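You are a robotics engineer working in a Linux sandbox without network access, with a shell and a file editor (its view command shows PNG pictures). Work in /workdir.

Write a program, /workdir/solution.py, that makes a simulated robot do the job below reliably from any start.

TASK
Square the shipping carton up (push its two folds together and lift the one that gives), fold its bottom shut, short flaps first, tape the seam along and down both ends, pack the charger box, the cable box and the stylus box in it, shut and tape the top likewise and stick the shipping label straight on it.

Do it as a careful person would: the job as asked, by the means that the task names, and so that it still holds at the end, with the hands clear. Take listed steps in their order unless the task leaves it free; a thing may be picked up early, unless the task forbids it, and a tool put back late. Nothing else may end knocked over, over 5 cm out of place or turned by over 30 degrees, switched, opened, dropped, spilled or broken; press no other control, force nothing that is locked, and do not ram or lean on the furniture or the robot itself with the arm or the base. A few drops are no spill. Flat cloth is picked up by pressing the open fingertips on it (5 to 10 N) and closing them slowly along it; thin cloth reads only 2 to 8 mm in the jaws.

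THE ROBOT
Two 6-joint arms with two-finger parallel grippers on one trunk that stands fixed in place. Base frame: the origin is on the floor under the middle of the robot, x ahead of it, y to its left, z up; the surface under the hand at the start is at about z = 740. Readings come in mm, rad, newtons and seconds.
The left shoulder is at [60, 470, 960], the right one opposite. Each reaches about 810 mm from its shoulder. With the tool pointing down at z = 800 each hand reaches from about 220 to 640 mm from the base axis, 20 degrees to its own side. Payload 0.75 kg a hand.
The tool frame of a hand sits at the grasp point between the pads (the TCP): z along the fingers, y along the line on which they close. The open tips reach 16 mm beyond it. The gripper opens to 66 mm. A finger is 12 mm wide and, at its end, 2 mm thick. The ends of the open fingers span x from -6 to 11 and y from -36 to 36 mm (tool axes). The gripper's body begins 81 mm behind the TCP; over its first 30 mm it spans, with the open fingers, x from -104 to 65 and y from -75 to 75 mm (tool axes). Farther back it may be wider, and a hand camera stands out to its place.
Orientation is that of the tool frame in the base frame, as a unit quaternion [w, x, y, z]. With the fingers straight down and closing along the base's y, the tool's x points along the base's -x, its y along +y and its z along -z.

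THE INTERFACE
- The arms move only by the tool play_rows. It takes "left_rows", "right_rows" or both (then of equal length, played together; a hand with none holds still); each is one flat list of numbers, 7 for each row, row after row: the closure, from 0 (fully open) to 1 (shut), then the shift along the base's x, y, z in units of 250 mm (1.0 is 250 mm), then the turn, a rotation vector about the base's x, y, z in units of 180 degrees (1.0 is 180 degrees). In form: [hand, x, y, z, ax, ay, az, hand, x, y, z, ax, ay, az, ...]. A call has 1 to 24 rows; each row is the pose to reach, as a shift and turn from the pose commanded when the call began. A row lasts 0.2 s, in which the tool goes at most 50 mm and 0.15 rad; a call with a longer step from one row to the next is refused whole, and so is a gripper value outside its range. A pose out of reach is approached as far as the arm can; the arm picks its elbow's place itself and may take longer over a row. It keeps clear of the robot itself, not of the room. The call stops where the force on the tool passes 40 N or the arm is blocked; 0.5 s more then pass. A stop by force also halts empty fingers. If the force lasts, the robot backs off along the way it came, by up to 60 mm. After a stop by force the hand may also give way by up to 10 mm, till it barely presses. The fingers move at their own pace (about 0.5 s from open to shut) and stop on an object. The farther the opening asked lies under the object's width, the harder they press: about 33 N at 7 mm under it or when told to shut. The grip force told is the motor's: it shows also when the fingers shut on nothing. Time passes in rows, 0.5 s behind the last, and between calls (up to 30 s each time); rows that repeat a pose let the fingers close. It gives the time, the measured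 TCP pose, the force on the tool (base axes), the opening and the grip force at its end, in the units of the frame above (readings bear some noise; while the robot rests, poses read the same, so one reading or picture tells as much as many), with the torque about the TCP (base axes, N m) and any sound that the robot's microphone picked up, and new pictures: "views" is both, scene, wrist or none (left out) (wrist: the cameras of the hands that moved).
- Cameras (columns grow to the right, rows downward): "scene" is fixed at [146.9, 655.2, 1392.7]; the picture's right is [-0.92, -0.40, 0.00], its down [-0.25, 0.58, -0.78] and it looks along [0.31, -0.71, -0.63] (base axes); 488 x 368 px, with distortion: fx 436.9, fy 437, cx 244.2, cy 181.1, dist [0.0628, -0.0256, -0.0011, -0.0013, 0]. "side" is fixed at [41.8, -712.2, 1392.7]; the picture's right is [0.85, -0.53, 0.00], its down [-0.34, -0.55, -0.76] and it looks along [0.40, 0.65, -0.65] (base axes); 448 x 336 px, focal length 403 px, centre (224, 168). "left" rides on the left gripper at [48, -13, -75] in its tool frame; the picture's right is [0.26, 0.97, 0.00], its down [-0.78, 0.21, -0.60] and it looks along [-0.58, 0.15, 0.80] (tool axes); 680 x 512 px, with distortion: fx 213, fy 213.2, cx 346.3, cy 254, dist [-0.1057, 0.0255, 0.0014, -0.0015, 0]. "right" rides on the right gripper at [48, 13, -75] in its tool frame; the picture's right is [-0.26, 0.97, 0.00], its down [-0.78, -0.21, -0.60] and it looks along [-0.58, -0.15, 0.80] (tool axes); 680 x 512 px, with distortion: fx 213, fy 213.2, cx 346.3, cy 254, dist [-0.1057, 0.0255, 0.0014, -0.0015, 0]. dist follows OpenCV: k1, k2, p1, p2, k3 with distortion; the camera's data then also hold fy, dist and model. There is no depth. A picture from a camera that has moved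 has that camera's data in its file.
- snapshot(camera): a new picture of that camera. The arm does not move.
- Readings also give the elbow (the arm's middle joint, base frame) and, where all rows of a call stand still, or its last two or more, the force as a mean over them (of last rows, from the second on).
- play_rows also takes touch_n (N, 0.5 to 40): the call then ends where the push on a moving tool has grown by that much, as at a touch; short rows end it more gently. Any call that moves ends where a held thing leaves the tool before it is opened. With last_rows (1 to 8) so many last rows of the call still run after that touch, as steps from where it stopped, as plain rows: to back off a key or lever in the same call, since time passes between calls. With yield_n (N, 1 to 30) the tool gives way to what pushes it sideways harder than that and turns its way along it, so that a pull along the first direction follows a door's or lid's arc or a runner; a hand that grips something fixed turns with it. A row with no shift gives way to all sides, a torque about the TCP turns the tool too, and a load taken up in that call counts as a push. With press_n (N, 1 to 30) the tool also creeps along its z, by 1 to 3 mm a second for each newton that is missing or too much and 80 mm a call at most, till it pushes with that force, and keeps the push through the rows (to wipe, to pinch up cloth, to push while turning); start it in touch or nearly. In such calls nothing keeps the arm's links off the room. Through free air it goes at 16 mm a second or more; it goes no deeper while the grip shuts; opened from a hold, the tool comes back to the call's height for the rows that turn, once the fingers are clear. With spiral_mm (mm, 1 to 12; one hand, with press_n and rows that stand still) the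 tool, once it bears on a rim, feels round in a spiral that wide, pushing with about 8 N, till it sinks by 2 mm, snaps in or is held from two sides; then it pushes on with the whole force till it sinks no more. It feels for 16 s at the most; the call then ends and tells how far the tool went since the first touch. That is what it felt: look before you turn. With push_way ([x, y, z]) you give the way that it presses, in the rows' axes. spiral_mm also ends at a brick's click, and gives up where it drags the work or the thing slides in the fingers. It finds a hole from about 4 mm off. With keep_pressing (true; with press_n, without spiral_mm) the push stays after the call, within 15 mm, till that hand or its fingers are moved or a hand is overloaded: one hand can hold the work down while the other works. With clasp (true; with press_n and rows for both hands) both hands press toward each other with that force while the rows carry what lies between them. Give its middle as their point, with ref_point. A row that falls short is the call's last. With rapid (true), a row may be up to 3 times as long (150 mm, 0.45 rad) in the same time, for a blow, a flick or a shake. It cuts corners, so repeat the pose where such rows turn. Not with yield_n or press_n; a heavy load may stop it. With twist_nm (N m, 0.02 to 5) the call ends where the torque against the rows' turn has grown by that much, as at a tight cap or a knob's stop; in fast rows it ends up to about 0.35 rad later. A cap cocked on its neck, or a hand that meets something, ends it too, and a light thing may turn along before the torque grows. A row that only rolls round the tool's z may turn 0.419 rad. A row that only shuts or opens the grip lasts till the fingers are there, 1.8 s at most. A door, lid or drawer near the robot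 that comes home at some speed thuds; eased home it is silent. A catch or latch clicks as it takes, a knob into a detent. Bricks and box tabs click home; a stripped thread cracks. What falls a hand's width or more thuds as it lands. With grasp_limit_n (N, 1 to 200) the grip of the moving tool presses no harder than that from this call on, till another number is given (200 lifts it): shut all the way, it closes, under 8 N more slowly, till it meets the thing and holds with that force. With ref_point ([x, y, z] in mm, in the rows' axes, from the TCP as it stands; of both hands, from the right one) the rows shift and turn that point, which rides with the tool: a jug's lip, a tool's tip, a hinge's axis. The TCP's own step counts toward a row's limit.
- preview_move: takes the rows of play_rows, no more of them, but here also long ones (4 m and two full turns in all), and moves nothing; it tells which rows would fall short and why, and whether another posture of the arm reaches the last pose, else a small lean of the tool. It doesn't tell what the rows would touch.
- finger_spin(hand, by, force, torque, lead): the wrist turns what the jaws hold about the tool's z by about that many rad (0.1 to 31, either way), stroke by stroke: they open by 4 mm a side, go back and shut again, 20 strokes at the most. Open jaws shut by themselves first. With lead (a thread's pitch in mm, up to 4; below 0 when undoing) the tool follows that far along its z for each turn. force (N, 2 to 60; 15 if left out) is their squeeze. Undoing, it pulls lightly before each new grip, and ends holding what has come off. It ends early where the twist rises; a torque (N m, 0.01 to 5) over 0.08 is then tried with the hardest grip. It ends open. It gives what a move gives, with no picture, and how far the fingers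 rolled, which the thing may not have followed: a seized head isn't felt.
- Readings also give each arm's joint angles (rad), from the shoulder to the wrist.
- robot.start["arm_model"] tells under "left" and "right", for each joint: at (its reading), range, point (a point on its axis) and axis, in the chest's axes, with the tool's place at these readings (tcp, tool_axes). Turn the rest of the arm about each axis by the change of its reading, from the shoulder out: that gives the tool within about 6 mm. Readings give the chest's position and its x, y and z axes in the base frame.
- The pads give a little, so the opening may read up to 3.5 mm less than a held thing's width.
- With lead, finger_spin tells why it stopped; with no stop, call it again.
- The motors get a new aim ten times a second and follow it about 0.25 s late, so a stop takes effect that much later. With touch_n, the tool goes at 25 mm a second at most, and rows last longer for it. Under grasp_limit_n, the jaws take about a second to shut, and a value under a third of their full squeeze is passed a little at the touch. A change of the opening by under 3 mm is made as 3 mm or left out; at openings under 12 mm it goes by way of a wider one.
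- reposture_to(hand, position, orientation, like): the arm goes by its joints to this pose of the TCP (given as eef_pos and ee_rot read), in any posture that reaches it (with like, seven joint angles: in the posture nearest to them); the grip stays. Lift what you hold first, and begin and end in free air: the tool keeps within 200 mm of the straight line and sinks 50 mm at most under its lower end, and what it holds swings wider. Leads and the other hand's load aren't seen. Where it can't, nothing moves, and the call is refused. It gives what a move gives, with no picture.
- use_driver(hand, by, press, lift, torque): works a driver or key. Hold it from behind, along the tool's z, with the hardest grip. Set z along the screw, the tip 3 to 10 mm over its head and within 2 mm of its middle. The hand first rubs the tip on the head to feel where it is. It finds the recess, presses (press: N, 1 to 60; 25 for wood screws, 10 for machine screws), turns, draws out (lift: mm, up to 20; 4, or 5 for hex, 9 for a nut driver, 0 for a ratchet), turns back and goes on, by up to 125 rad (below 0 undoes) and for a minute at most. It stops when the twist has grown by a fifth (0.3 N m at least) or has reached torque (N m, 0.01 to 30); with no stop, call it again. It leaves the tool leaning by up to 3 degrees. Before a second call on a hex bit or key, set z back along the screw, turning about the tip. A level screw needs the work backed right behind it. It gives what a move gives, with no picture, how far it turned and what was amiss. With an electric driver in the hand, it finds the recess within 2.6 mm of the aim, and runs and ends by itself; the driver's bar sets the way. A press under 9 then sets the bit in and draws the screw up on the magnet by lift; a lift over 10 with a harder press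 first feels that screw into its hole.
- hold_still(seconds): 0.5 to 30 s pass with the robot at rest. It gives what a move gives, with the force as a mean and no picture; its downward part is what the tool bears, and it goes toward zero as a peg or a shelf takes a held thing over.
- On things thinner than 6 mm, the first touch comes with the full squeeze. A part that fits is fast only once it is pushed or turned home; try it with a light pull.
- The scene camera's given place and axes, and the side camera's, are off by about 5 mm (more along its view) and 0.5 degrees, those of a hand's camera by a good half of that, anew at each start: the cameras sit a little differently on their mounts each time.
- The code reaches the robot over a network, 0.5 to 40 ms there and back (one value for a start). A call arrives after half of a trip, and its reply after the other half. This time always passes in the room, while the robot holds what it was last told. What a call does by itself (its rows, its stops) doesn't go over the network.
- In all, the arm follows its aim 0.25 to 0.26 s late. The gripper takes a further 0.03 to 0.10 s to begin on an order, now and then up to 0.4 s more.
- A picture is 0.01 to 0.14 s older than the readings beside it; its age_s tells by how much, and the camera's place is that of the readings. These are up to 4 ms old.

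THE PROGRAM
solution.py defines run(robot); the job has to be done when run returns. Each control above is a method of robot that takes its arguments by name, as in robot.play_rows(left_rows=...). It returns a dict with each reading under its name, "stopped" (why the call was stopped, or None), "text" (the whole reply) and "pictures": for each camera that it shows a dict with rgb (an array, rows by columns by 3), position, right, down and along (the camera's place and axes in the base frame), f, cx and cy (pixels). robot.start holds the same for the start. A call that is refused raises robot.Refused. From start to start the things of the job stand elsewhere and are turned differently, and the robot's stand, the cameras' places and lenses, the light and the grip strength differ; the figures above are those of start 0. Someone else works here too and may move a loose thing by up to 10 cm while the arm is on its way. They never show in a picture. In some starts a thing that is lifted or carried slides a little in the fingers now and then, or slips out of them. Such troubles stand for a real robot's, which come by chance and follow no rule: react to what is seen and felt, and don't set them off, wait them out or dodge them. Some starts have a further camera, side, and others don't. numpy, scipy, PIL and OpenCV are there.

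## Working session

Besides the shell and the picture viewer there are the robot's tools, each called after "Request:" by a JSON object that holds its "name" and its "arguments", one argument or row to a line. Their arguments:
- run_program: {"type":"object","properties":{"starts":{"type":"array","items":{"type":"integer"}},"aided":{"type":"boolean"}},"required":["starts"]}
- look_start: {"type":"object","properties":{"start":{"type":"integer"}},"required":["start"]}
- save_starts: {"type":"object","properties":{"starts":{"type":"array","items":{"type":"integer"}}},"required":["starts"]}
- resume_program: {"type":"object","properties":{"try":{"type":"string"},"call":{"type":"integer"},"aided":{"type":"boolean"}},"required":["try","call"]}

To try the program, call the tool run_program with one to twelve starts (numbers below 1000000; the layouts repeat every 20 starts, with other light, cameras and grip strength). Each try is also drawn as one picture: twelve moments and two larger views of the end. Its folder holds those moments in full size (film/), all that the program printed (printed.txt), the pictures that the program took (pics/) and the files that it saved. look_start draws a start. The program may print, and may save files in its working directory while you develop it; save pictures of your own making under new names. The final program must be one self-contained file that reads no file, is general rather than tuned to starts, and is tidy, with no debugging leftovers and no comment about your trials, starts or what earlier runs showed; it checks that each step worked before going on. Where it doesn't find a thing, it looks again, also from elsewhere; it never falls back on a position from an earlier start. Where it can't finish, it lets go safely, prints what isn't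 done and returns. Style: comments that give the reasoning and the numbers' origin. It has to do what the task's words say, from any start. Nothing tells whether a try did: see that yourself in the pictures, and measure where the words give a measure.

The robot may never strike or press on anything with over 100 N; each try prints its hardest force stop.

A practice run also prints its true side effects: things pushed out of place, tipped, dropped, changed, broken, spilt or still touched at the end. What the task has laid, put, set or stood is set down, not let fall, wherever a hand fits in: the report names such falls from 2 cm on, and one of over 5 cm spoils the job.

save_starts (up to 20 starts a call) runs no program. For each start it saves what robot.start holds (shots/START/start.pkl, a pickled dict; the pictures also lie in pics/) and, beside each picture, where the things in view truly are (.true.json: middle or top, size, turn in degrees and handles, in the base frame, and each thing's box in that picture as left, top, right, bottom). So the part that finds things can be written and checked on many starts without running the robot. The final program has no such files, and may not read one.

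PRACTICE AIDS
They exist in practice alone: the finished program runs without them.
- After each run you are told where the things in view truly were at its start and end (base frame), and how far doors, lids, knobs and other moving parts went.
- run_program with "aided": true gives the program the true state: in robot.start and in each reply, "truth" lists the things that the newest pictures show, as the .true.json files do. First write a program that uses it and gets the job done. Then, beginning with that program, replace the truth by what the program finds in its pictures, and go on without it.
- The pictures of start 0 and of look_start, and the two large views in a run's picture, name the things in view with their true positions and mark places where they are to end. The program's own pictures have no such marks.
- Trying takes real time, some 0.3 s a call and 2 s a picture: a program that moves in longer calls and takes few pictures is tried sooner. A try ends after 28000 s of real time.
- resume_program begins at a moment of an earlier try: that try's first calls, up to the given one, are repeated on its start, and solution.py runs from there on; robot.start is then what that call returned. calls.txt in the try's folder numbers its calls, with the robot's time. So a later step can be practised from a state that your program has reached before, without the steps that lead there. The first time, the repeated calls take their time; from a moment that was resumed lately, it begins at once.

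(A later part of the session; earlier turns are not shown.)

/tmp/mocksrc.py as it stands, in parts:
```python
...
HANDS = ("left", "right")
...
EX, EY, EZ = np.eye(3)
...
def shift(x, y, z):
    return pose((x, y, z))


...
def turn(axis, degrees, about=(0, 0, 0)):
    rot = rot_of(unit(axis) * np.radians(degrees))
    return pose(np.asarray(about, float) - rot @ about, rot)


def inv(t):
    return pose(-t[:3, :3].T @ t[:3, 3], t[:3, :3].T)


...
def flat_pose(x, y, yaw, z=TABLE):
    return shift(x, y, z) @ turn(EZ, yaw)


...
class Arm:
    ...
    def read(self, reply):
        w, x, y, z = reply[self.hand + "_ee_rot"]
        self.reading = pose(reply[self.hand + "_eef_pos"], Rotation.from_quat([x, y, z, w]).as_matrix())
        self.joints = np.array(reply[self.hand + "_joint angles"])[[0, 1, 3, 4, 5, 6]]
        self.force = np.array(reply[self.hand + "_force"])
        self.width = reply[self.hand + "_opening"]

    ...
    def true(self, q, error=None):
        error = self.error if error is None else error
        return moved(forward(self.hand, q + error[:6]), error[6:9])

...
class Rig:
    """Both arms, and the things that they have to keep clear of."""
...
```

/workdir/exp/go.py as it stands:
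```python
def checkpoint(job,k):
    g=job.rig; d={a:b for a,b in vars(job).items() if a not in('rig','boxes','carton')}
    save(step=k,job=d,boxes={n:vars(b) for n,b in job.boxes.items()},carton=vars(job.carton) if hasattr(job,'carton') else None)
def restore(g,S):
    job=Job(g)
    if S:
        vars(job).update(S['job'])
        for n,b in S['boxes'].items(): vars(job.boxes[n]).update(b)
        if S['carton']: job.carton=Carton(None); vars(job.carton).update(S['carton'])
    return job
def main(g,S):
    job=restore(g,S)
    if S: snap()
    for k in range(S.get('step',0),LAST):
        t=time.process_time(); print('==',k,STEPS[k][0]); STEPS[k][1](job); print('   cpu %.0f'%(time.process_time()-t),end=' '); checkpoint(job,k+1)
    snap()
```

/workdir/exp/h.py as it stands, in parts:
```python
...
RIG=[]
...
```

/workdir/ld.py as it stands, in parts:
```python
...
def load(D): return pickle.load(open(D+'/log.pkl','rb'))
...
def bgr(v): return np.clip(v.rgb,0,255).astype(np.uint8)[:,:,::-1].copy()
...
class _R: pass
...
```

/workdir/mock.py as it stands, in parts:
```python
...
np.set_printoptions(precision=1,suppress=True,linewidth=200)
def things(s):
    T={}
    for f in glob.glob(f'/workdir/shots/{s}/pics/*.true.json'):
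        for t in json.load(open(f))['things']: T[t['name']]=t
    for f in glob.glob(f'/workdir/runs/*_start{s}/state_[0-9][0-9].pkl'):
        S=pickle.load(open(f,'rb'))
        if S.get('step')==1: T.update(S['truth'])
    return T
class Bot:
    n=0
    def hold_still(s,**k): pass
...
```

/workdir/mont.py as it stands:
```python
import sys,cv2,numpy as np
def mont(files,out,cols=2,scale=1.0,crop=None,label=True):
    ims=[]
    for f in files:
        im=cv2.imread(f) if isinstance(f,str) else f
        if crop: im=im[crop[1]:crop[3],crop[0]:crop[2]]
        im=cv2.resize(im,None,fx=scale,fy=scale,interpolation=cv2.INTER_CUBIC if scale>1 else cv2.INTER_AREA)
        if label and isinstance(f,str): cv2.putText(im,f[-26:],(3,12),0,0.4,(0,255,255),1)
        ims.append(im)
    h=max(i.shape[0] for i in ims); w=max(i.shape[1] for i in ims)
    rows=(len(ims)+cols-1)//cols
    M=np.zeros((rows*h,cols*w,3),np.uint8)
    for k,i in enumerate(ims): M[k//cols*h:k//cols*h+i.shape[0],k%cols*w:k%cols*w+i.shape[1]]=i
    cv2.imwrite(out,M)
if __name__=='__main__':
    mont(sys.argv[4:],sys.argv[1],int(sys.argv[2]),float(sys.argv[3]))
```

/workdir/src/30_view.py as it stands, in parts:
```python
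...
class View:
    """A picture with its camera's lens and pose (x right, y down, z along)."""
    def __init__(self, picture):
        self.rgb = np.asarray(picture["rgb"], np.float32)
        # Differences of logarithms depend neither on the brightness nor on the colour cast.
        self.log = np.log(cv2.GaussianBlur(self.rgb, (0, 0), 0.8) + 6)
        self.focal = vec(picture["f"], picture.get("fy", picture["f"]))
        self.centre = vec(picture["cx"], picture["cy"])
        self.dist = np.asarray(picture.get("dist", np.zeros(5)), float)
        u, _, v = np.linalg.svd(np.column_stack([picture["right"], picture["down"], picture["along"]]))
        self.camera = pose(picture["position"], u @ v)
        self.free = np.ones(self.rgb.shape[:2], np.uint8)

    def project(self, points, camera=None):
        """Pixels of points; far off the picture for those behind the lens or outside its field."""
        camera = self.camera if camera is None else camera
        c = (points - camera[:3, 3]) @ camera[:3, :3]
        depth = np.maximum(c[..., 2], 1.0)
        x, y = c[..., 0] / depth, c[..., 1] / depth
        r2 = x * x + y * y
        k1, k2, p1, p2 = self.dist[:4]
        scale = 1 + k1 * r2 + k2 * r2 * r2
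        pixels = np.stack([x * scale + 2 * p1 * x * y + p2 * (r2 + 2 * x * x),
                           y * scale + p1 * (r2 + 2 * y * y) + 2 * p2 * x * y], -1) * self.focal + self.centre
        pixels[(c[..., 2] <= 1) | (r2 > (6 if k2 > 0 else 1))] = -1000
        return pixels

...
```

Request:
{"name": "run_program", "arguments": {
  "starts": [11,12,14,15,16,17,18,19],
  "aided": true
}}

```text
start 11: the program ran to its end; ended at 204 s after 89 calls; force stops 0; side effects: none; picture: runs/079_start11/film.png
truly, at the start (base frame, mm): shipping carton middle [300.0, -242.0, 742.0], turned -78.0 degrees; charger box middle [264.0, -54.0, 758.0], turned 162.0 degrees; shipping carton inside top [256.0, -251.0, 818.0], turned -78.0 degrees; cable box middle [262.0, 247.0, 752.0], turned 175.0 degrees; stylus box middle [412.0, -20.0, 751.0], turned -176.0 degrees; shipping label middle [335.0, 88.0, 815.0], turned -89.0 degrees; shipping carton back top flap middle [417.0, -371.0, 751.0], turned to 0.0 degrees (shut 90.0, open 0.0); shipping carton back wall middle [330.0, -388.0, 751.0], turned to 178.0 degrees (shut 90.0, open 0.0); label feeder middle [361.0, 89.0, 777.0], turned -89.0 degrees; leaflet middle [622.0, -259.0, 873.0], turned -92.0 degrees; shipping carton front top flap middle [387.0, -224.0, 742.0], turned to 0.0 degrees (shut 90.0, open 0.0); shipping carton back bottom flap middle [243.0, -406.0, 751.0], turned to 0.0 degrees (shut 90.0, open 0.0); shipping carton left top flap middle [376.0, -190.0, 748.0], turned to 0.0 degrees (shut 90.0, open 0.0); shipping carton left wall middle [292.0, -207.0, 748.0], turned to 2.0 degrees (shut 90.0, open 0.0); red tape gun middle [486.0, -602.0, 769.0], turned 17.0 degrees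; shipping carton front bottom flap middle [213.0, -259.0, 742.0], turned to 0.0 degrees (shut 90.0, open 0.0)
truly, at the end (base frame, mm): shipping carton middle [300.0, -242.0, 742.0], turned -78.0 degrees; charger box middle [264.0, -54.0, 758.0], turned 162.0 degrees; shipping carton inside top [256.0, -251.0, 818.0], turned -78.0 degrees; cable box middle [262.0, 247.0, 752.0], turned 175.0 degrees; stylus box middle [412.0, -20.0, 751.0], turned -176.0 degrees; shipping label middle [335.0, 88.0, 815.0], turned -89.0 degrees; shipping carton back wall middle [330.0, -388.0, 751.0], turned to 178.0 degrees (shut 90.0, open 0.0); shipping carton back bottom flap middle [243.0, -406.0, 751.0], turned to 0.0 degrees (shut 90.0, open 0.0); shipping carton back top flap middle [417.0, -371.0, 751.0], turned to 0.0 degrees (shut 90.0, open 0.0); shipping carton front bottom flap middle [213.0, -259.0, 742.0], turned to 0.0 degrees (shut 90.0, open 0.0); shipping carton left wall middle [292.0, -207.0, 748.0], turned to 2.0 degrees (shut 90.0, open 0.0); shipping carton left bottom flap middle [209.0, -224.0, 748.0], turned to 0.0 degrees (shut 90.0, open 0.0); shipping carton front top flap middle [387.0, -224.0, 742.0], turned to 0.0 degrees (shut 90.0, open 0.0); shipping carton left top flap middle [376.0, -190.0, 748.0], turned to 0.0 degrees (shut 90.0, open 0.0); leaflet middle [622.0, -259.0, 873.0], turned -92.0 degrees; red tape gun middle [486.0, -602.0, 769.0], turned 17.0 degrees
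truly, parts that move: shipping carton back top flap turns from 90 (shut) to 0 (open) degrees: 0 at the start, 0 to 0 on the way, 0 at the end; shipping carton back wall turns from 90 (shut) to 0 (open) degrees: 178 at the start, 178 to 178 on the way, 178 at the end; shipping carton front top flap turns from 90 (shut) to 0 (open) degrees: 0 at the start, 0 to 0 on the way, 0 at the end; shipping carton back bottom flap turns from 90 (shut) to 0 (open) degrees: 0 at the start, 0 to 0 on the way, 0 at the end; shipping carton left top flap turns from 90 (shut) to 0 (open) degrees: 0 at the start, 0 to 0 on the way, 0 at the end; shipping carton left wall turns from 90 (shut) to 0 (open) degrees: 2 at the start, 2 to 2 on the way, 2 at the end; shipping carton front bottom flap turns from 90 (shut) to 0 (open) degrees: 0 at the start, 0 to 0 on the way, 0 at the end; shipping carton left bottom flap turns from 90 (shut) to 0 (open) degrees: 0 at the start, 0 to 0 on the way, 0 at the end

start 12: the program ran to its end; ended at 162 s after 67 calls; force stops 0; side effects: none; picture: runs/079_start12/film.png
truly, at the start (base frame, mm): shipping carton middle [455.0, -258.0, 742.0], turned -100.0 degrees; charger box middle [434.0, -39.0, 758.0], turned -106.0 degrees; shipping carton inside top [411.0, -250.0, 818.0], turned -100.0 degrees; cable box middle [408.0, 142.0, 752.0], turned 101.0 degrees; stylus box middle [320.0, 25.0, 751.0], turned -88.0 degrees; shipping label middle [535.0, 45.0, 815.0], turned -90.0 degrees; label feeder middle [561.0, 45.0, 777.0], turned -90.0 degrees; shipping carton back bottom flap middle [340.0, -390.0, 751.0], turned to 0.0 degrees (shut 90.0, open 0.0); shipping carton left bottom flap middle [377.0, -209.0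, 748.0], turned to 0.0 degrees (shut 90.0, open 0.0); shipping carton front bottom flap middle [367.0, -242.0, 742.0], turned to 0.0 degrees (shut 90.0, open 0.0); shipping carton back wall middle [428.0, -406.0, 751.0], turned to 178.0 degrees (shut 90.0, open 0.0); shipping carton right bottom flap middle [338.0, -425.0, 744.0], turned to -0.0 degrees (shut 90.0, open 0.0); shipping carton left wall middle [461.0, -224.0, 748.0], turned to 2.0 degrees (shut 90.0, open 0.0); shipping carton right wall middle [421.0, -441.0, 744.0], turned to 2.0 degrees (shut 90.0, open 0.0); shipping carton back top flap middle [515.0, -422.0, 751.0], turned to 0.0 degrees (shut 90.0, open 0.0); shipping carton front top flap middle [542.0, -274.0, 742.0], turned to 0.0 degrees (shut 90.0, open 0.0)
truly, at the end (base frame, mm): shipping carton middle [455.0, -258.0, 742.0], turned -100.0 degrees; charger box middle [434.0, -39.0, 758.0], turned -106.0 degrees; shipping carton inside top [411.0, -250.0, 818.0], turned -100.0 degrees; cable box middle [408.0, 142.0, 752.0], turned 101.0 degrees; stylus box middle [320.0, 25.0, 751.0], turned -88.0 degrees; shipping label middle [535.0, 45.0, 815.0], turned -90.0 degrees; shipping carton back bottom flap middle [340.0, -390.0, 751.0], turned to 0.0 degrees (shut 90.0, open 0.0); shipping carton right bottom flap middle [338.0, -425.0, 744.0], turned to -0.0 degrees (shut 90.0, open 0.0); shipping carton back wall middle [428.0, -406.0, 751.0], turned to 178.0 degrees (shut 90.0, open 0.0); shipping carton right wall middle [421.0, -441.0, 744.0], turned to 2.0 degrees (shut 90.0, open 0.0); shipping carton front bottom flap middle [367.0, -242.0, 742.0], turned to 0.0 degrees (shut 90.0, open 0.0); shipping carton left bottom flap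 middle [377.0, -209.0, 748.0], turned to 0.0 degrees (shut 90.0, open 0.0); shipping carton back top flap middle [515.0, -422.0, 751.0], turned to 0.0 degrees (shut 90.0, open 0.0); shipping carton right top flap middle [505.0, -455.0, 744.0], turned to -0.0 degrees (shut 90.0, open 0.0); shipping carton left wall middle [461.0, -224.0, 748.0], turned to 2.0 degrees (shut 90.0, open 0.0); shipping carton front top flap middle [542.0, -274.0, 742.0], turned to 0.0 degrees (shut 90.0, open 0.0)
truly, parts that move: shipping carton back bottom flap turns from 90 (shut) to 0 (open) degrees: 0 at the start, 0 to 0 on the way, 0 at the end; shipping carton left bottom flap turns from 90 (shut) to 0 (open) degrees: 0 at the start, 0 to 0 on the way, 0 at the end; shipping carton front bottom flap turns from 90 (shut) to 0 (open) degrees: 0 at the start, 0 to 0 on the way, 0 at the end; shipping carton back wall turns from 90 (shut) to 0 (open) degrees: 178 at the start, 178 to 178 on the way, 178 at the end; shipping carton right bottom flap turns from 90 (shut) to 0 (open) degrees: -0 at the start, -0 to -0 on the way, -0 at the end; shipping carton left wall turns from 90 (shut) to 0 (open) degrees: 2 at the start, 2 to 2 on the way, 2 at the end; shipping carton right wall turns from 90 (shut) to 0 (open) degrees: 2 at the start, 2 to 2 on the way, 2 at the end; shipping carton back top flap turns from 90 (shut) to 0 (open) degrees: 0 at the start, 0 to 0 on the way, 0 at the end

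start 14: the program ran to its end; ended at 158 s after 72 calls; force stops 0; side effects: none; picture: runs/079_start14/film.png
truly, at the start (base frame, mm): shipping carton middle [424.0, -91.0, 742.0], turned -92.0 degrees; charger box middle [356.0, 84.0, 758.0], turned 37.0 degrees; shipping carton inside top [380.0, -89.0, 818.0], turned -92.0 degrees; cable box middle [357.0, 255.0, 752.0], turned 98.0 degrees; stylus box middle [258.0, 123.0, 751.0], turned -97.0 degrees; shipping label middle [526.0, 179.0, 815.0], turned -107.0 degrees; shipping carton left bottom flap middle [341.0, -53.0, 748.0], turned to 0.0 degrees (shut 90.0, open 0.0); shipping carton front bottom flap middle [335.0, -88.0, 742.0], turned to 0.0 degrees (shut 90.0, open 0.0); shipping carton left wall middle [426.0, -56.0, 748.0], turned to 2.0 degrees (shut 90.0, open 0.0); label feeder middle [551.0, 172.0, 777.0], turned -107.0 degrees; shipping carton back bottom flap middle [330.0, -238.0, 751.0], turned to 0.0 degrees (shut 90.0, open 0.0); shipping carton back wall middle [419.0, -241.0, 751.0], turned to 178.0 degrees (shut 90.0, open 0.0); shipping carton left top flap middle [510.0, -59.0, 748.0], turned to 0.0 degrees (shut 90.0, open 0.0); shipping carton front top flap middle [513.0, -94.0, 742.0], turned to 0.0 degrees (shut 90.0, open 0.0); shipping carton back top flap middle [508.0, -244.0, 751.0], turned to 0.0 degrees (shut 90.0, open 0.0); leaflet middle [704.0, -155.0, 873.0], turned -108.0 degrees
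truly, at the end (base frame, mm): shipping carton middle [424.0, -91.0, 742.0], turned -92.0 degrees; charger box middle [356.0, 84.0, 758.0], turned 37.0 degrees; shipping carton inside top [380.0, -89.0, 818.0], turned -92.0 degrees; cable box middle [357.0, 255.0, 752.0], turned 98.0 degrees; stylus box middle [258.0, 123.0, 751.0], turned -97.0 degrees; shipping label middle [526.0, 179.0, 815.0], turned -107.0 degrees; red tape gun middle [381.0, -495.0, 769.0], turned 9.0 degrees; shipping carton back bottom flap middle [330.0, -238.0, 751.0], turned to 0.0 degrees (shut 90.0, open 0.0); shipping carton back wall middle [419.0, -241.0, 751.0], turned to 178.0 degrees (shut 90.0, open 0.0); shipping carton back top flap middle [508.0, -244.0, 751.0], turned to 0.0 degrees (shut 90.0, open 0.0)
truly, parts that move: shipping carton left bottom flap turns from 90 (shut) to 0 (open) degrees: 0 at the start, 0 to 0 on the way, 0 at the end; shipping carton front bottom flap turns from 90 (shut) to 0 (open) degrees: 0 at the start, 0 to 0 on the way, 0 at the end; shipping carton left wall turns from 90 (shut) to 0 (open) degrees: 2 at the start, 2 to 2 on the way, 2 at the end; shipping carton back bottom flap turns from 90 (shut) to 0 (open) degrees: 0 at the start, 0 to 0 on the way, 0 at the end; shipping carton back wall turns from 90 (shut) to 0 (open) degrees: 178 at the start, 178 to 178 on the way, 178 at the end; shipping carton left top flap turns from 90 (shut) to 0 (open) degrees: 0 at the start, 0 to 0 on the way, 0 at the end; shipping carton front top flap turns from 90 (shut) to 0 (open) degrees: 0 at the start, 0 to 0 on the way, 0 at the end; shipping carton back top flap turns from 90 (shut) to 0 (open) degrees: 0 at the start, 0 to 0 on the way,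 0 at the end

start 15: the program ran to its end; ended at 159 s after 66 calls; force stops 0; side effects: none; picture: runs/079_start15/film.png
truly, at the start (base frame, mm): shipping carton middle [395.0, -259.0, 742.0], turned -108.0 degrees; charger box middle [386.0, -58.0, 758.0], turned -7.0 degrees; shipping carton inside top [353.0, -245.0, 818.0], turned -108.0 degrees; cable box middle [320.0, 160.0, 752.0], turned -34.0 degrees; stylus box middle [220.0, 25.0, 751.0], turned -88.0 degrees; shipping label middle [435.0, 45.0, 815.0], turned -90.0 degrees; label feeder middle [461.0, 45.0, 777.0], turned -90.0 degrees; shipping carton back wall middle [349.0, -401.0, 751.0], turned to 178.0 degrees (shut 90.0, open 0.0); shipping carton back top flap middle [433.0, -429.0, 751.0], turned to 0.0 degrees (shut 90.0, open 0.0); shipping carton right wall middle [338.0, -435.0, 744.0], turned to 2.0 degrees (shut 90.0, open 0.0); shipping carton left wall middle [406.0, -225.0, 748.0], turned to 2.0 degrees (shut 90.0, open 0.0); shipping carton back bottom flap middle [264.0, -373.0, 751.0], turned to 0.0 degrees (shut 90.0, open 0.0); shipping carton front top flap middle [480.0, -286.0, 742.0], turned to 0.0 degrees (shut 90.0, open 0.0); shipping carton right top flap middle [418.0, -461.0, 744.0], turned to -0.0 degrees (shut 90.0, open 0.0); shipping carton left top flap middle [487.0, -252.0, 748.0], turned to 0.0 degrees (shut 90.0, open 0.0); shipping carton left bottom flap middle [326.0, -199.0, 748.0], turned to 0.0 degrees (shut 90.0, open 0.0)
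truly, at the end (base frame, mm): shipping carton middle [395.0, -259.0, 742.0], turned -108.0 degrees; charger box middle [386.0, -58.0, 758.0], turned -7.0 degrees; shipping carton inside top [353.0, -245.0, 818.0], turned -108.0 degrees; cable box middle [320.0, 160.0, 752.0], turned -34.0 degrees; stylus box middle [220.0, 25.0, 751.0], turned -88.0 degrees; shipping label middle [435.0, 45.0, 815.0], turned -90.0 degrees; shipping carton back wall middle [349.0, -401.0, 751.0], turned to 178.0 degrees (shut 90.0, open 0.0); shipping carton back bottom flap middle [264.0, -373.0, 751.0], turned to 0.0 degrees (shut 90.0, open 0.0); shipping carton right wall middle [338.0, -435.0, 744.0], turned to 2.0 degrees (shut 90.0, open 0.0); shipping carton right bottom flap middle [257.0, -408.0, 744.0], turned to -0.0 degrees (shut 90.0, open 0.0); shipping carton back top flap middle [433.0, -429.0, 751.0], turned to 0.0 degrees (shut 90.0, open 0.0); shipping carton right top flap middle [418.0, -461.0, 744.0], turned to -0.0 degrees (shut 90.0, open 0.0); shipping carton front bottom flap middle [311.0, -231.0, 742.0], turned to 0.0 degrees (shut 90.0, open 0.0); shipping carton left wall middle [406.0, -225.0, 748.0], turned to 2.0 degrees (shut 90.0, open 0.0); shipping carton left bottom flap middle [326.0, -199.0, 748.0], turned to 0.0 degrees (shut 90.0, open 0.0); shipping carton front top flap middle [480.0, -286.0, 742.0], turned to 0.0 degrees (shut 90.0, open 0.0)
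truly, parts that move: shipping carton back wall turns from 90 (shut) to 0 (open) degrees: 178 at the start, 178 to 178 on the way, 178 at the end; shipping carton back top flap turns from 90 (shut) to 0 (open) degrees: 0 at the start, 0 to 0 on the way, 0 at the end; shipping carton right wall turns from 90 (shut) to 0 (open) degrees: 2 at the start, 2 to 2 on the way, 2 at the end; shipping carton left wall turns from 90 (shut) to 0 (open) degrees: 2 at the start, 2 to 2 on the way, 2 at the end; shipping carton back bottom flap turns from 90 (shut) to 0 (open) degrees: 0 at the start, 0 to 0 on the way, 0 at the end; shipping carton front top flap turns from 90 (shut) to 0 (open) degrees: 0 at the start, 0 to 0 on the way, 0 at the end; shipping carton right top flap turns from 90 (shut) to 0 (open) degrees: -0 at the start, -0 to -0 on the way, -0 at the end; shipping carton left top flap turns from 90 (shut) to 0 (open) degrees: 0 at the start, 0 to 0 on the way, 0 at the end

start 16: the program ran to its end; ended at 142 s after 61 calls; force stops 0; side effects: none; picture: runs/079_start16/film.png
truly, at the start (base frame, mm): shipping carton middle [495.0, -277.0, 742.0], turned -98.0 degrees; charger box middle [495.0, -84.0, 758.0], turned -64.0 degrees; shipping carton inside top [451.0, -271.0, 818.0], turned -98.0 degrees; cable box middle [423.0, 98.0, 752.0], turned -126.0 degrees; stylus box middle [371.0, -53.0, 751.0], turned 102.0 degrees; shipping label middle [574.0, 62.0, 815.0], turned -90.0 degrees; shipping carton back bottom flap middle [385.0, -413.0, 751.0], turned to 0.0 degrees (shut 90.0, open 0.0); shipping carton front bottom flap middle [407.0, -264.0, 742.0], turned to 0.0 degrees (shut 90.0, open 0.0); shipping carton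 left bottom flap middle [416.0, -230.0, 748.0], turned to 0.0 degrees (shut 90.0, open 0.0); shipping carton right bottom flap middle [384.0, -448.0, 744.0], turned to -0.0 degrees (shut 90.0, open 0.0); shipping carton back wall middle [473.0, -426.0, 751.0], turned to 178.0 degrees (shut 90.0, open 0.0); label feeder middle [600.0, 62.0, 777.0], turned -90.0 degrees; shipping carton left wall middle [500.0, -243.0, 748.0], turned to 2.0 degrees (shut 90.0, open 0.0); shipping carton right wall middle [468.0, -461.0, 744.0], turned to 2.0 degrees (shut 90.0, open 0.0); shipping carton back top flap middle [561.0, -439.0, 751.0], turned to 0.0 degrees (shut 90.0, open 0.0); shipping carton front top flap middle [583.0, -290.0, 742.0], turned to 0.0 degrees (shut 90.0, open 0.0)
truly, at the end (base frame, mm): shipping carton middle [495.0, -277.0, 742.0], turned -98.0 degrees; charger box middle [495.0, -84.0, 758.0], turned -64.0 degrees; shipping carton inside top [451.0, -271.0, 818.0], turned -98.0 degrees; cable box middle [423.0, 98.0, 752.0], turned -126.0 degrees; stylus box middle [371.0, -53.0, 751.0], turned 102.0 degrees; shipping label middle [574.0, 62.0, 815.0], turned -90.0 degrees; shipping carton back bottom flap middle [385.0, -413.0, 751.0], turned to 0.0 degrees (shut 90.0, open 0.0); shipping carton right bottom flap middle [384.0, -448.0, 744.0], turned to -0.0 degrees (shut 90.0, open 0.0); shipping carton front bottom flap middle [407.0, -264.0, 742.0], turned to 0.0 degrees (shut 90.0, open 0.0); shipping carton back wall middle [473.0, -426.0, 751.0], turned to 178.0 degrees (shut 90.0, open 0.0); shipping carton left bottom flap middle [416.0, -230.0, 748.0], turned to 0.0 degrees (shut 90.0, open 0.0); shipping carton right wall middle [468.0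, -461.0, 744.0], turned to 2.0 degrees (shut 90.0, open 0.0); shipping carton left wall middle [500.0, -243.0, 748.0], turned to 2.0 degrees (shut 90.0, open 0.0); shipping carton back top flap middle [561.0, -439.0, 751.0], turned to 0.0 degrees (shut 90.0, open 0.0)
truly, parts that move: shipping carton back bottom flap turns from 90 (shut) to 0 (open) degrees: 0 at the start, 0 to 0 on the way, 0 at the end; shipping carton front bottom flap turns from 90 (shut) to 0 (open) degrees: 0 at the start, 0 to 0 on the way, 0 at the end; shipping carton left bottom flap turns from 90 (shut) to 0 (open) degrees: 0 at the start, 0 to 0 on the way, 0 at the end; shipping carton right bottom flap turns from 90 (shut) to 0 (open) degrees: -0 at the start, -0 to -0 on the way, -0 at the end; shipping carton back wall turns from 90 (shut) to 0 (open) degrees: 178 at the start, 178 to 178 on the way, 178 at the end; shipping carton left wall turns from 90 (shut) to 0 (open) degrees: 2 at the start, 2 to 2 on the way, 2 at the end; shipping carton right wall turns from 90 (shut) to 0 (open) degrees: 2 at the start, 2 to 2 on the way, 2 at the end; shipping carton back top flap turns from 90 (shut) to 0 (open) degrees: 0 at the start, 0 to 0 on the way, 0 at the end
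EXC

start 17: the program ran to its end; ended at 144 s after 61 calls; force stops 0; side effects: none; picture: runs/079_start17/film.png
truly, at the start (base frame, mm): shipping carton middle [475.0, -275.0, 742.0], turned -90.0 degrees; charger box middle [454.0, -111.0, 758.0], turned -21.0 degrees; shipping carton inside top [430.0, -275.0, 818.0], turned -90.0 degrees; cable box middle [446.0, 138.0, 752.0], turned -80.0 degrees; stylus box middle [415.0, 30.0, 751.0], turned 174.0 degrees; shipping label middle [585.0, -5.0, 815.0], turned -90.0 degrees; shipping carton left bottom flap middle [390.0, -240.0, 748.0], turned to 0.0 degrees (shut 90.0, open 0.0); shipping carton front bottom flap middle [386.0, -275.0, 742.0], turned to 0.0 degrees (shut 90.0, open 0.0); shipping carton left wall middle [475.0, -240.0, 748.0], turned to 2.0 degrees (shut 90.0, open 0.0); shipping carton back bottom flap middle [386.0, -425.0, 751.0], turned to 0.0 degrees (shut 90.0, open 0.0); shipping carton back wall middle [475.0, -425.0, 751.0], turned to 178.0 degrees (shut 90.0, open 0.0); shipping carton right bottom flap middle [390.0, -460.0, 744.0], turned to -0.0 degrees (shut 90.0, open 0.0); shipping carton left top flap middle [560.0, -240.0, 748.0], turned to 0.0 degrees (shut 90.0, open 0.0); shipping carton front top flap middle [564.0, -275.0, 742.0], turned to 0.0 degrees (shut 90.0, open 0.0); shipping carton right wall middle [475.0, -460.0, 744.0], turned to 2.0 degrees (shut 90.0, open 0.0); label feeder middle [611.0, -5.0, 777.0], turned -90.0 degrees
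truly, at the end (base frame, mm): shipping carton middle [475.0, -275.0, 742.0], turned -90.0 degrees; charger box middle [454.0, -111.0, 758.0], turned -21.0 degrees; shipping carton inside top [430.0, -275.0, 818.0], turned -90.0 degrees; cable box middle [446.0, 138.0, 752.0], turned -80.0 degrees; stylus box middle [415.0, 30.0, 751.0], turned 174.0 degrees; shipping label middle [585.0, -5.0, 815.0], turned -90.0 degrees; shipping carton back bottom flap middle [386.0, -425.0, 751.0], turned to 0.0 degrees (shut 90.0, open 0.0); shipping carton right bottom flap middle [390.0, -460.0, 744.0], turned to -0.0 degrees (shut 90.0, open 0.0); shipping carton front bottom flap middle [386.0, -275.0, 742.0], turned to 0.0 degrees (shut 90.0, open 0.0); shipping carton left bottom flap middle [390.0, -240.0, 748.0], turned to 0.0 degrees (shut 90.0, open 0.0); shipping carton back wall middle [475.0, -425.0, 751.0], turned to 178.0 degrees (shut 90.0, open 0.0); shipping carton right wall middle [475.0, -460.0, 744.0], turned to 2.0 degrees (shut 90.0, open 0.0); shipping carton left wall middle [475.0, -240.0, 748.0], turned to 2.0 degrees (shut 90.0, open 0.0); shipping carton back top flap middle [564.0, -425.0, 751.0], turned to 0.0 degrees (shut 90.0, open 0.0)
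truly, parts that move: shipping carton left bottom flap turns from 90 (shut) to 0 (open) degrees: 0 at the start, 0 to 0 on the way, 0 at the end; shipping carton front bottom flap turns from 90 (shut) to 0 (open) degrees: 0 at the start, 0 to 0 on the way, 0 at the end; shipping carton left wall turns from 90 (shut) to 0 (open) degrees: 2 at the start, 2 to 2 on the way, 2 at the end; shipping carton back bottom flap turns from 90 (shut) to 0 (open) degrees: 0 at the start, 0 to 0 on the way, 0 at the end; shipping carton back wall turns from 90 (shut) to 0 (open) degrees: 178 at the start, 178 to 178 on the way, 178 at the end; shipping carton right bottom flap turns from 90 (shut) to 0 (open) degrees: -0 at the start, -0 to -0 on the way, -0 at the end; shipping carton left top flap turns from 90 (shut) to 0 (open) degrees: 0 at the start, 0 to 0 on the way, 0 at the end; shipping carton front top flap turns from 90 (shut) to 0 (open) degrees: 0 at the start, 0 to 0 on the way, 0 at the end
EXC

start 18: the program ran to its end; ended at 158 s after 68 calls; force stops 0; side effects: none; picture: runs/079_start18/film.png
truly, at the start (base frame, mm): shipping carton middle [475.0, -175.0, 742.0], turned -90.0 degrees; charger box middle [477.0, -3.0, 758.0], turned -59.0 degrees; shipping carton inside top [430.0, -175.0, 818.0], turned -90.0 degrees; cable box middle [455.0, 112.0, 752.0], turned 122.0 degrees; stylus box middle [370.0, 75.0, 751.0], turned -88.0 degrees; shipping label middle [585.0, 95.0, 815.0], turned -90.0 degrees; shipping carton back wall middle [475.0, -325.0, 751.0], turned to 178.0 degrees (shut 90.0, open 0.0); shipping carton back bottom flap middle [386.0, -325.0, 751.0], turned to 0.0 degrees (shut 90.0, open 0.0); shipping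 carton back top flap middle [564.0, -325.0, 751.0], turned to 0.0 degrees (shut 90.0, open 0.0); shipping carton front bottom flap middle [386.0, -175.0, 742.0], turned to 0.0 degrees (shut 90.0, open 0.0); shipping carton left wall middle [475.0, -140.0, 748.0], turned to 2.0 degrees (shut 90.0, open 0.0); shipping carton left bottom flap middle [390.0, -140.0, 748.0], turned to 0.0 degrees (shut 90.0, open 0.0); shipping carton front top flap middle [564.0, -175.0, 742.0], turned to 0.0 degrees (shut 90.0, open 0.0); shipping carton left top flap middle [560.0, -140.0, 748.0], turned to 0.0 degrees (shut 90.0, open 0.0); red tape gun middle [499.0, -586.0, 769.0], turned 10.0 degrees; leaflet middle [824.0, -250.0, 873.0], turned -90.0 degrees
truly, at the end (base frame, mm): shipping carton middle [475.0, -175.0, 742.0], turned -90.0 degrees; charger box middle [477.0, -3.0, 758.0], turned -59.0 degrees; shipping carton inside top [430.0, -175.0, 818.0], turned -90.0 degrees; cable box middle [455.0, 112.0, 752.0], turned 122.0 degrees; stylus box middle [370.0, 75.0, 751.0], turned -88.0 degrees; shipping label middle [585.0, 95.0, 815.0], turned -90.0 degrees; shipping carton back bottom flap middle [386.0, -325.0, 751.0], turned to 0.0 degrees (shut 90.0, open 0.0); shipping carton back wall middle [475.0, -325.0, 751.0], turned to 178.0 degrees (shut 90.0, open 0.0); shipping carton front bottom flap middle [386.0, -175.0, 742.0], turned to 0.0 degrees (shut 90.0, open 0.0); shipping carton left bottom flap middle [390.0, -140.0, 748.0], turned to 0.0 degrees (shut 90.0, open 0.0); shipping carton back top flap middle [564.0, -325.0, 751.0], turned to 0.0 degrees (shut 90.0, open 0.0)
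truly, parts that move: shipping carton back wall turns from 90 (shut) to 0 (open) degrees: 178 at the start, 178 to 178 on the way, 178 at the end; shipping carton back bottom flap turns from 90 (shut) to 0 (open) degrees: 0 at the start, 0 to 0 on the way, 0 at the end; shipping carton back top flap turns from 90 (shut) to 0 (open) degrees: 0 at the start, 0 to 0 on the way, 0 at the end; shipping carton front bottom flap turns from 90 (shut) to 0 (open) degrees: 0 at the start, 0 to 0 on the way, 0 at the end; shipping carton left wall turns from 90 (shut) to 0 (open) degrees: 2 at the start, 2 to 2 on the way, 2 at the end; shipping carton left bottom flap turns from 90 (shut) to 0 (open) degrees: 0 at the start, 0 to 0 on the way, 0 at the end; shipping carton front top flap turns from 90 (shut) to 0 (open) degrees: 0 at the start, 0 to 0 on the way, 0 at the end; shipping carton left top flap turns from 90 (shut) to 0 (open) degrees: 0 at the start, 0 to 0 on the way, 0 at the end

start 19: the program ran to its end; ended at 173 s after 75 calls; force stops 0; side effects: none; picture: runs/079_start19/film.png
truly, at the start (base frame, mm): shipping carton middle [401.0, -132.0, 742.0], turned -90.0 degrees; charger box middle [370.0, 62.0, 758.0], turned -165.0 degrees; shipping carton inside top [357.0, -132.0, 818.0], turned -90.0 degrees; cable box middle [375.0, 262.0, 752.0], turned -33.0 degrees; stylus box middle [257.0, 96.0, 751.0], turned -95.0 degrees; shipping label middle [523.0, 117.0, 815.0], turned -60.0 degrees; label feeder middle [545.0, 130.0, 777.0], turned -60.0 degrees; shipping carton left bottom flap middle [316.0, -97.0, 748.0], turned to 0.0 degrees (shut 90.0, open 0.0); shipping carton front bottom flap middle [313.0, -132.0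, 742.0], turned to 0.0 degrees (shut 90.0, open 0.0); shipping carton left wall middle [401.0, -97.0, 748.0], turned to 2.0 degrees (shut 90.0, open 0.0); shipping carton back bottom flap middle [313.0, -282.0, 751.0], turned to 0.0 degrees (shut 90.0, open 0.0); shipping carton back wall middle [402.0, -282.0, 751.0], turned to 178.0 degrees (shut 90.0, open 0.0); shipping carton left top flap middle [486.0, -97.0, 748.0], turned to 0.0 degrees (shut 90.0, open 0.0); shipping carton right bottom flap middle [317.0, -317.0, 744.0], turned to -0.0 degrees (shut 90.0, open 0.0); shipping carton right wall middle [402.0, -317.0, 744.0], turned to 2.0 degrees (shut 90.0, open 0.0); shipping carton front top flap middle [490.0, -132.0, 742.0], turned to 0.0 degrees (shut 90.0, open 0.0)
truly, at the end (base frame, mm): shipping carton middle [401.0, -132.0, 742.0], turned -90.0 degrees; charger box middle [370.0, 62.0, 758.0], turned -165.0 degrees; shipping carton inside top [357.0, -132.0, 818.0], turned -90.0 degrees; cable box middle [375.0, 262.0, 752.0], turned -33.0 degrees; stylus box middle [257.0, 96.0, 751.0], turned -95.0 degrees; shipping label middle [523.0, 117.0, 815.0], turned -60.0 degrees; shipping carton right bottom flap middle [317.0, -317.0, 744.0], turned to -0.0 degrees (shut 90.0, open 0.0); shipping carton back bottom flap middle [313.0, -282.0, 751.0], turned to 0.0 degrees (shut 90.0, open 0.0); shipping carton right wall middle [402.0, -317.0, 744.0], turned to 2.0 degrees (shut 90.0, open 0.0); shipping carton back wall middle [402.0, -282.0, 751.0], turned to 178.0 degrees (shut 90.0, open 0.0); shipping carton right top flap middle [487.0, -317.0, 744.0], turned to -0.0 degrees (shut 90.0, open 0.0); shipping carton back top flap middle [490.0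, -282.0, 751.0], turned to 0.0 degrees (shut 90.0, open 0.0); shipping carton front bottom flap middle [313.0, -132.0, 742.0], turned to 0.0 degrees (shut 90.0, open 0.0); leaflet middle [636.0, -259.0, 873.0], turned -92.0 degrees
truly, parts that move: shipping carton left bottom flap turns from 90 (shut) to 0 (open) degrees: 0 at the start, 0 to 0 on the way, 0 at the end; shipping carton front bottom flap turns from 90 (shut) to 0 (open) degrees: 0 at the start, 0 to 0 on the way, 0 at the end; shipping carton left wall turns from 90 (shut) to 0 (open) degrees: 2 at the start, 2 to 2 on the way, 2 at the end; shipping carton back bottom flap turns from 90 (shut) to 0 (open) degrees: 0 at the start, 0 to 0 on the way, 0 at the end; shipping carton back wall turns from 90 (shut) to 0 (open) degrees: 178 at the start, 178 to 178 on the way, 178 at the end; shipping carton left top flap turns from 90 (shut) to 0 (open) degrees: 0 at the start, 0 to 0 on the way, 0 at the end; shipping carton right bottom flap turns from 90 (shut) to 0 (open) degrees: -0 at the start, -0 to -0 on the way, -0 at the end; shipping carton right wall turns from 90 (shut) to 0 (open) degrees: 2 at the start, 2 to 2 on the way, 2 at the end
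```

```bash
cd /workdir; for d in runs/078* runs/079*; do echo $d $(sed -n 2p $d/out.txt | cut -c1-90); grep -h "fixed" $d/out.txt | tr -s ' ' | tr '\n' ';'; grep -h "^flat\|Error\|Failed\|SLID" $d/out.txt | sed 's/\(\.[0-9]\)[0-9]*/\1/g' | tr -s ' ' | cut -c1-150; done
```

```text
runs/078_start1 21 [1. 2.7 1.6 1.9 1.1 0.8 1.4 2.1 0.9 1.3 1.4 0.8 1.7 1. ]
 fixed scene None; fixed side None;flat [ 313.3 -296.5] -1.3 front 159.0 gun [ 404.8 -681. ] 5.0 label [526. 45.] -33.9 leaflet [ 649. -342.] -86.0
runs/078_start10 15 [2.8 1. 1.6 2.4 3.3 2. 1.5 2.8 2.1 1.7 0.9 1.8 3.6 3.8]
 fixed scene None; fixed side [ 1.5 -0.2 0.1 -0.5 -0.4 -0.1];flat [ 473.1 -225. ] 36.4 front 263.1 gun [ 540.3 -609. ] -9.0 label [562. 55.] 4.9 leaflet [ 782. -228.] -91.0
runs/078_start2 14 [1.6 1.5 1.1 2.7 1.3 1. 1.8 1.2 0.9 1.3 0.8 1.6 0.6 1.2]
 fixed scene [ 1.1 19. -7.3 -0.6 -0.2 0.1]; fixed side [ 0.4 -0.3 0.1 0.3 -1.1 -0.5];flat [ 387.3 -285.3] 4.0 front 234.0 gun [ 398.7 -584. ] 10.0 label [485. 95.] 0.0 leaflet [ 724. -250.] -90.0
runs/078_start3 14 [0.8 2. 1.5 2.4 0.9 0.7 1.4 1.2 1.8 1.1 2.1 2.3 2.9 0.6]
 fixed scene [ 0.2 8. -0.4 -0.3 0.2 -0.7]; fixed side [-1.5 3. 0. -0. 0.2 -0.4];flat [ 424.5 -253.9] -18.8 front 279.0 gun [ 553.1 -611.2] 26.9 label [624. 64.] 2.0 leaflet [ 769. -244.] -81.0
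runs/078_start4 15 [1.2 2. 1.5 1. 2.6 1.5 1.4 1.6 1.2 0.8 1.2 1. 1.8 1.4]
 fixed scene [ 1.4 11.1 -1.1 -0.5 -0.3 0.3]; fixed side [ 0.3 -0.4 -0.4 0.1 -0.1 0.3];flat [ 377.5 -246.9] 0.3 front 231.4 gun [ 398.7 -584. ] 10.0 label [485. 95.] 0.0 leaflet [ 724. -250.] -90.0
runs/078_start5 14 [1.5 2.7 4.1 3.3 2.6 3.8 4.4 1.8 5.7 3.5 4.3 2.3 1.4 2. ]
 fixed scene [ 6.9 -6.7 -3.9 -0.1 0.1 -1. ]; fixed side [-1.5 -0.5 0.6 -0.5 0.7 -0.7];flat [ 462. -258.8] 21.9 front 280.2 gun [ 421.8 -555. ] 7.0 label [597. 64.] 28.0 leaflet [ 772. -308.] -91.0
runs/078_start6 14 [2.3 2.6 1.6 3.2 1.7 3.1 1.6 3.6 2.9 2.4 2.5 2.5 1. 4.1]
 fixed scene None; fixed side [-0.2 2.2 -0.4 0.2 0.1 0.3];flat [ 473.6 -344.2] 0.8 front 334.0 gun [ 498.7 -684. ] 10.0 label [585. -5.] 0.0 leaflet [ 824. -350.] -90.0
runs/078_start7 14 [2.7 2.3 4.4 2.6 3.2 3. 2.6 0.9 2.6 3.2 1.8 1. 1.7 1.2]
 fixed scene [ 5.3 3.9 -14.7 0. -0.7 0.1]; fixed side [ 0. -1.7 -2.4 0.1 -0.2 0.5];flat [ 430.3 -341.9] 15.2 front 212.2 gun [ 422.3 -656. ] -8.0 label [488. -12.] -7.9 leaflet [ 762. -284.] -92.0
runs/078_start8 19 [1.3 1.1 1.8 1.4 0.7 1.1 0.7 1.1 1.7 1.6 2.1 1.9 1.1 1.1]
 fixed scene [ 0.5 0.5 0.8 0.4 -0.2 -0.7]; fixed side None;flat [ 351.6 -233.3] 24.6 front 143.0 gun [ 348.9 -582.3] 32.0 label [470. 54.] 20.0 leaflet [ 633. -243.] -88.0
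runs/079_start11 20 [1.2 1.6 2.6 2.2 1.6 1.5 0.9 0.7 1.1 1.1 1.5 1.1 1.1 0.6]
 fixed scene [-1. -3.6 -2.4 -0.5 0.3 0.3]; fixed side [ 0.1 0.3 -0.1 -0.1 0.2 -0.1];flat [ 308.6 -315.4] 11.5 front 132.0 gun [ 485.4 -600.1] 17.0 label [335. 88.] 1.0 leaflet [ 622. -259.] -92.0
runs/079_start12 15 [1.5 1.2 1.5 1.1 0.5 0.6 2.3 2.3 1.8 1.9 2.2 1.6 5.9 1.6]
 fixed scene [-8.6 -7.2 1.6 -0.1 0.2 -0.3]; fixed side [ 1. -6. -2.2 0.3 -0. -0.6];flat [ 439.9 -337.4] -10.7 front 284.0 gun [ 448.7 -634. ] 10.0 label [535. 45.] 0.0 leaflet [ 774. -300.] -90.0
runs/079_start14 14 [2.5 1.5 2.7 2.4 1.6 1.8 1.8 2.6 2.2 2. 2.9 2.2 2.6 2.7]
 fixed scene [-0.1 0.6 -0.1 0.6 0.1 -0. ]; fixed side [ 0.4 0.2 -0.2 -0. -0.1 0.1];flat [ 420.8 -164.2] -1.9 front 214.0 gun [ 380.7 -493. ] 9.0 label [526. 179.] -17.0 leaflet [ 704. -155.] -108.0
runs/079_start15 14 [1.4 2. 1.7 1.8 2.6 1.2 1. 2.2 1.6 2.8 1. 4.2 2.5 2.1]
 fixed scene [-0.7 3.1 0.1 -0. 0.3 -0.5]; fixed side [ 0. 1.2 -0.2 -0.3 0.1 0.2];flat [ 368.2 -329.9] -18.1 front 184.0 gun [ 348.7 -634. ] 10.0 label [435. 45.] 0.0 leaflet [ 674. -300.] -90.0
runs/079_start16 14 [0.9 1.2 1.1 1.8 1.6 0.5 2.8 1.5 1.1 1.9 2.2 4.3 0.8 0.9]
 fixed scene [ 0.4 2.7 -8.5 -0. -0.1 0.3]; fixed side [-0.1 1.9 -0.4 0.4 0.2 0.5];KeyError: 'leaflet'
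runs/079_start17 14 [2.1 0.7 1.4 2. 1. 1.2 2.1 2.2 1.9 1.7 2. 1.3 1.3 4.5]
 fixed scene [ 1.3 4.5 -3. -0.1 -0.3 -0.2]; fixed side [ 0.2 0.6 -0.3 -0.1 0.1 0.1];KeyError: 'leaflet'
runs/079_start18 15 [1.3 1.3 3.1 2.3 2.2 1.4 2.9 1.5 1.6 0.9 1.1 1.3 1.7 1.4]
 fixed scene [ 1.1 3.5 0.2 -0.5 -0.5 -0.3]; fixed side [ 0.1 2.5 -0.2 -0.2 0.1 0. ];flat [ 473.1 -250. ] -0.0 front 334.0 gun [ 498.7 -584. ] 10.0 label [585. 95.] 0.0 leaflet [ 824. -250.] -90.0
runs/079_start19 16 [1.6 2. 2.2 1.1 2.4 2.7 2.2 1.7 1.4 2.3 2.3 1.7 1.5 2.2]
 fixed scene [-1.9 8.3 -0.8 -0.6 0.3 -0.3]; fixed side [-0. 0. -0. 0.1 -0. -0.4];flat [ 395.3 -209.8] -0.2 front 146.0 gun [ 490.4 -615. ] -11.0 label [523. 117.] 30.0 leaflet [ 636. -259.] -92.0
```

```bash
cd /workdir; python3 - <<'E'
import pickle,glob,json
out={}
for s in range(20):
    T={}
    for f in glob.glob(f'/workdir/shots/{s}/pics/*.true.json'):
        for t in json.load(open(f))['things']: T[t['name']]=t
    for f in sorted(glob.glob(f'runs/07[5789]_start{s}/data.pkl')):
        try: r=pickle.load(open(f,'rb'))
        except Exception as e: print(f,e); continue
        if r['kind']=='survey': T.update(r['truth']); print(s,f,end='; ')
    if s==13:
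        for f in glob.glob('runs/*_start13/state_[0-9][0-9].pkl'):
            S=pickle.load(open(f,'rb'))
            if S.get('step')==1: T.update(S['truth'])
    if 'leaflet' not in T: T['leaflet']=dict(centre=[824,-350,873],yaw=-90); print('\nno leaflet',s)
    out[s]=T
pickle.dump(out,open('layouts.pkl','wb'))
p='/workdir/mock.py'; s=open(p).read()
a=s.index('def things(s)'); b=s.index('class Bot')
s=s[:a]+"def things(s): return pickle.load(open('/workdir/layouts.pkl','rb'))[s]\n"+s[b:]
open(p,'w').write(s)
E
cat > mk20 <<'E'
#!/bin/bash
cd /workdir; export OMP_NUM_THREADS=1 OPENBLAS_NUM_THREADS=1
python3 mock.py 0 1 2 3 4 5 6 7 8 9 > /tmp/m1.txt 2>&1 & sleep 1; python3 mock.py 10 11 12 13 14 15 16 17 18 19 > /tmp/m2.txt 2>&1; wait; cat /tmp/m1.txt /tmp/m2.txt | cut -c1-250
E
chmod +x mk20; echo; ./mk20
```

```text
0 runs/077_start0/data.pkl; 1 runs/078_start1/data.pkl; 2 runs/078_start2/data.pkl; 3 runs/078_start3/data.pkl; 4 runs/078_start4/data.pkl; 5 runs/078_start5/data.pkl; 6 runs/078_start6/data.pkl; 7 runs/078_start7/data.pkl; 8 runs/078_start8/data.pkl; 9 runs/077_start9/data.pkl; 10 runs/078_start10/data.pkl; 11 runs/079_start11/data.pkl; 12 runs/079_start12/data.pkl; 14 runs/079_start14/data.pkl; 15 runs/079_start15/data.pkl; 16 runs/079_start16/data.pkl; 
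no leaflet 16
17 runs/079_start17/data.pkl; 
no leaflet 17
18 runs/079_start18/data.pkl; 19 runs/079_start19/data.pkl; 
0 14s labelling: Failed("a move lies out of the arm's reach") in ['stick_label', 'move', 'line'] ['standing it up 8 right move']
1 14s ok ['standing it up 8 right move']
2 16s labelling: Failed("a move lies out of the arm's reach") in ['stick_label', 'move', 'line'] ['standing it up 8 right move']
3 12s labelling: Failed("a move lies out of the arm's reach") in ['stick_label', 'move', 'line'] []
4 15s labelling: Failed("a move lies out of the arm's reach") in ['stick_label', 'move', 'line'] ['standing it up 8 right move']
5 2s standing it up: Failed('the right hand has no room') in ['stand_up', 'approach'] []
6 2s squaring the carton: Failed('the left hand has no room') in ['square', 'open_up', 'approach'] []
7 16s labelling: Failed("a move lies out of the arm's reach") in ['stick_label', 'move', 'line'] ['standing it up 8 right move']
8 9s packing: Failed('the cable box cannot be put aside') in ['pack', 'hand_over', 'put_aside'] ['standing it up 8 right move']
9 15s labelling: Failed('the left hand has no room') in ['stick_label', 'approach'] ['making room 7 right carry', 'standing it up 8 right move', 'taping the bottom 3 right move', 'packing 3 right move', 'taping the top -3 right move']
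10 7s packing: Failed('the cable box cannot be put aside') in ['pack', 'hand_over', 'put_aside'] []
11 0s making room: Failed('the stylus box cannot be put aside') in ['make_room', 'clear_away', 'hand_over', 'put_aside'] []
12 14s labelling: Failed("a move lies out of the arm's reach") in ['stick_label', 'move', 'line'] ['standing it up 8 right move']
13 13s labelling: Failed("a move lies out of the arm's reach") in ['stick_label', 'move', 'line'] ['standing it up 8 right move']
14 13s labelling: Failed("a move lies out of the arm's reach") in ['stick_label', 'move', 'line'] []
15 1s making room: Failed('the stylus box cannot be put aside') in ['make_room', 'clear_away', 'hand_over', 'put_aside'] []
16 5s standing it up: Failed('the right hand has no room') in ['stand_up', 'approach'] []
17 2s squaring the carton: Failed('the left hand has no room') in ['square', 'open_up', 'approach'] []
18 5s turning it over: Failed('the right hand has no room') in ['turn_over', 'stand_up', 'approach'] []
19 14s labelling: Failed("a move lies out of the arm's reach") in ['stick_label', 'move', 'line'] ['standing it up 8 right move', 'packing 3 right move']
```

```bash
cd /workdir; cat >> ld.py <<'E'
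def records(D,kind=None):
    out=[]
    with open(D+'/data.pkl','rb') as f:
        while True:
            try: r=pickle.load(f)
            except EOFError: return out
            if kind is None or r['kind']==kind: out.append(r)
def rviews(r):
    out=[]
    for d in r['views']:
        v=View.__new__(View); vars(v).update(d); v.rgb=cv2.imdecode(d['png'],1).astype(np.float32); v.free=cv2.imdecode(d['fpng'],0); v.prepare(); out.append(v)
    return out
def rjob(r):
    R=_R(); R.truth=r['truth']; R.n=r['n']; R.start=pickle.load(open('/workdir/shots/0/start.pkl','rb'))
    g=Rig(R); RIG[:]=[g]; g.things=dict(r['things']); g.fixed=r['fixed']
    for h in HANDS: vars(g.arms[h]).update(r['arms'][h])
    return restore(g,r)
def survey_dir(s): return sorted(glob.glob('/workdir/runs/07[789]_start%d'%s))[-1]
def drift(D):
    "calibrated frame <- true frame"
    r=next(iter(records(D,'survey'))); t=r['truth']['shipping carton']; F=flat_pose(*t['centre'][:2],t['yaw'])@turn(EZ,90)@shift(0,-74,0)
    return r['job']['flat']@inv(F)
E
python3 - <<'E'
p='/workdir/src/30_view.py'; s=open(p).read()
s=s.replace('''        # Differences of logarithms depend neither on the brightness nor on the colour cast.
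        self.log = np.log(cv2.GaussianBlur(self.rgb, (0, 0), 0.8) + 6)
''','''        self.prepare()
''')
s=s.replace('''    def project(self''','''    def prepare(self):
        # Differences of logarithms depend neither on the brightness nor on the colour cast.
        self.log = np.log(cv2.GaussianBlur(self.rgb, (0, 0), 0.8) + 6)

    def project(self''',1)
open(p,'w').write(s)
E
cat > /tmp/a.py <<'E'
import sys; sys.path.insert(0,'/workdir')
from ld import *
ims=[]
for s in (11,6):
    V=rviews(records(survey_dir(s))[0])[-8:]
    for v in V: ims.append(cv2.resize(bgr(v)//np.where(v.free,1,2)[...,None].astype(np.uint8),(400,300),interpolation=cv2.INTER_AREA))
cv2.imwrite('v/a.png',np.vstack([np.hstack(ims[i:i+4]) for i in range(0,16,4)]))
E
python3 /tmp/a.py
```

```text
(no output)
```

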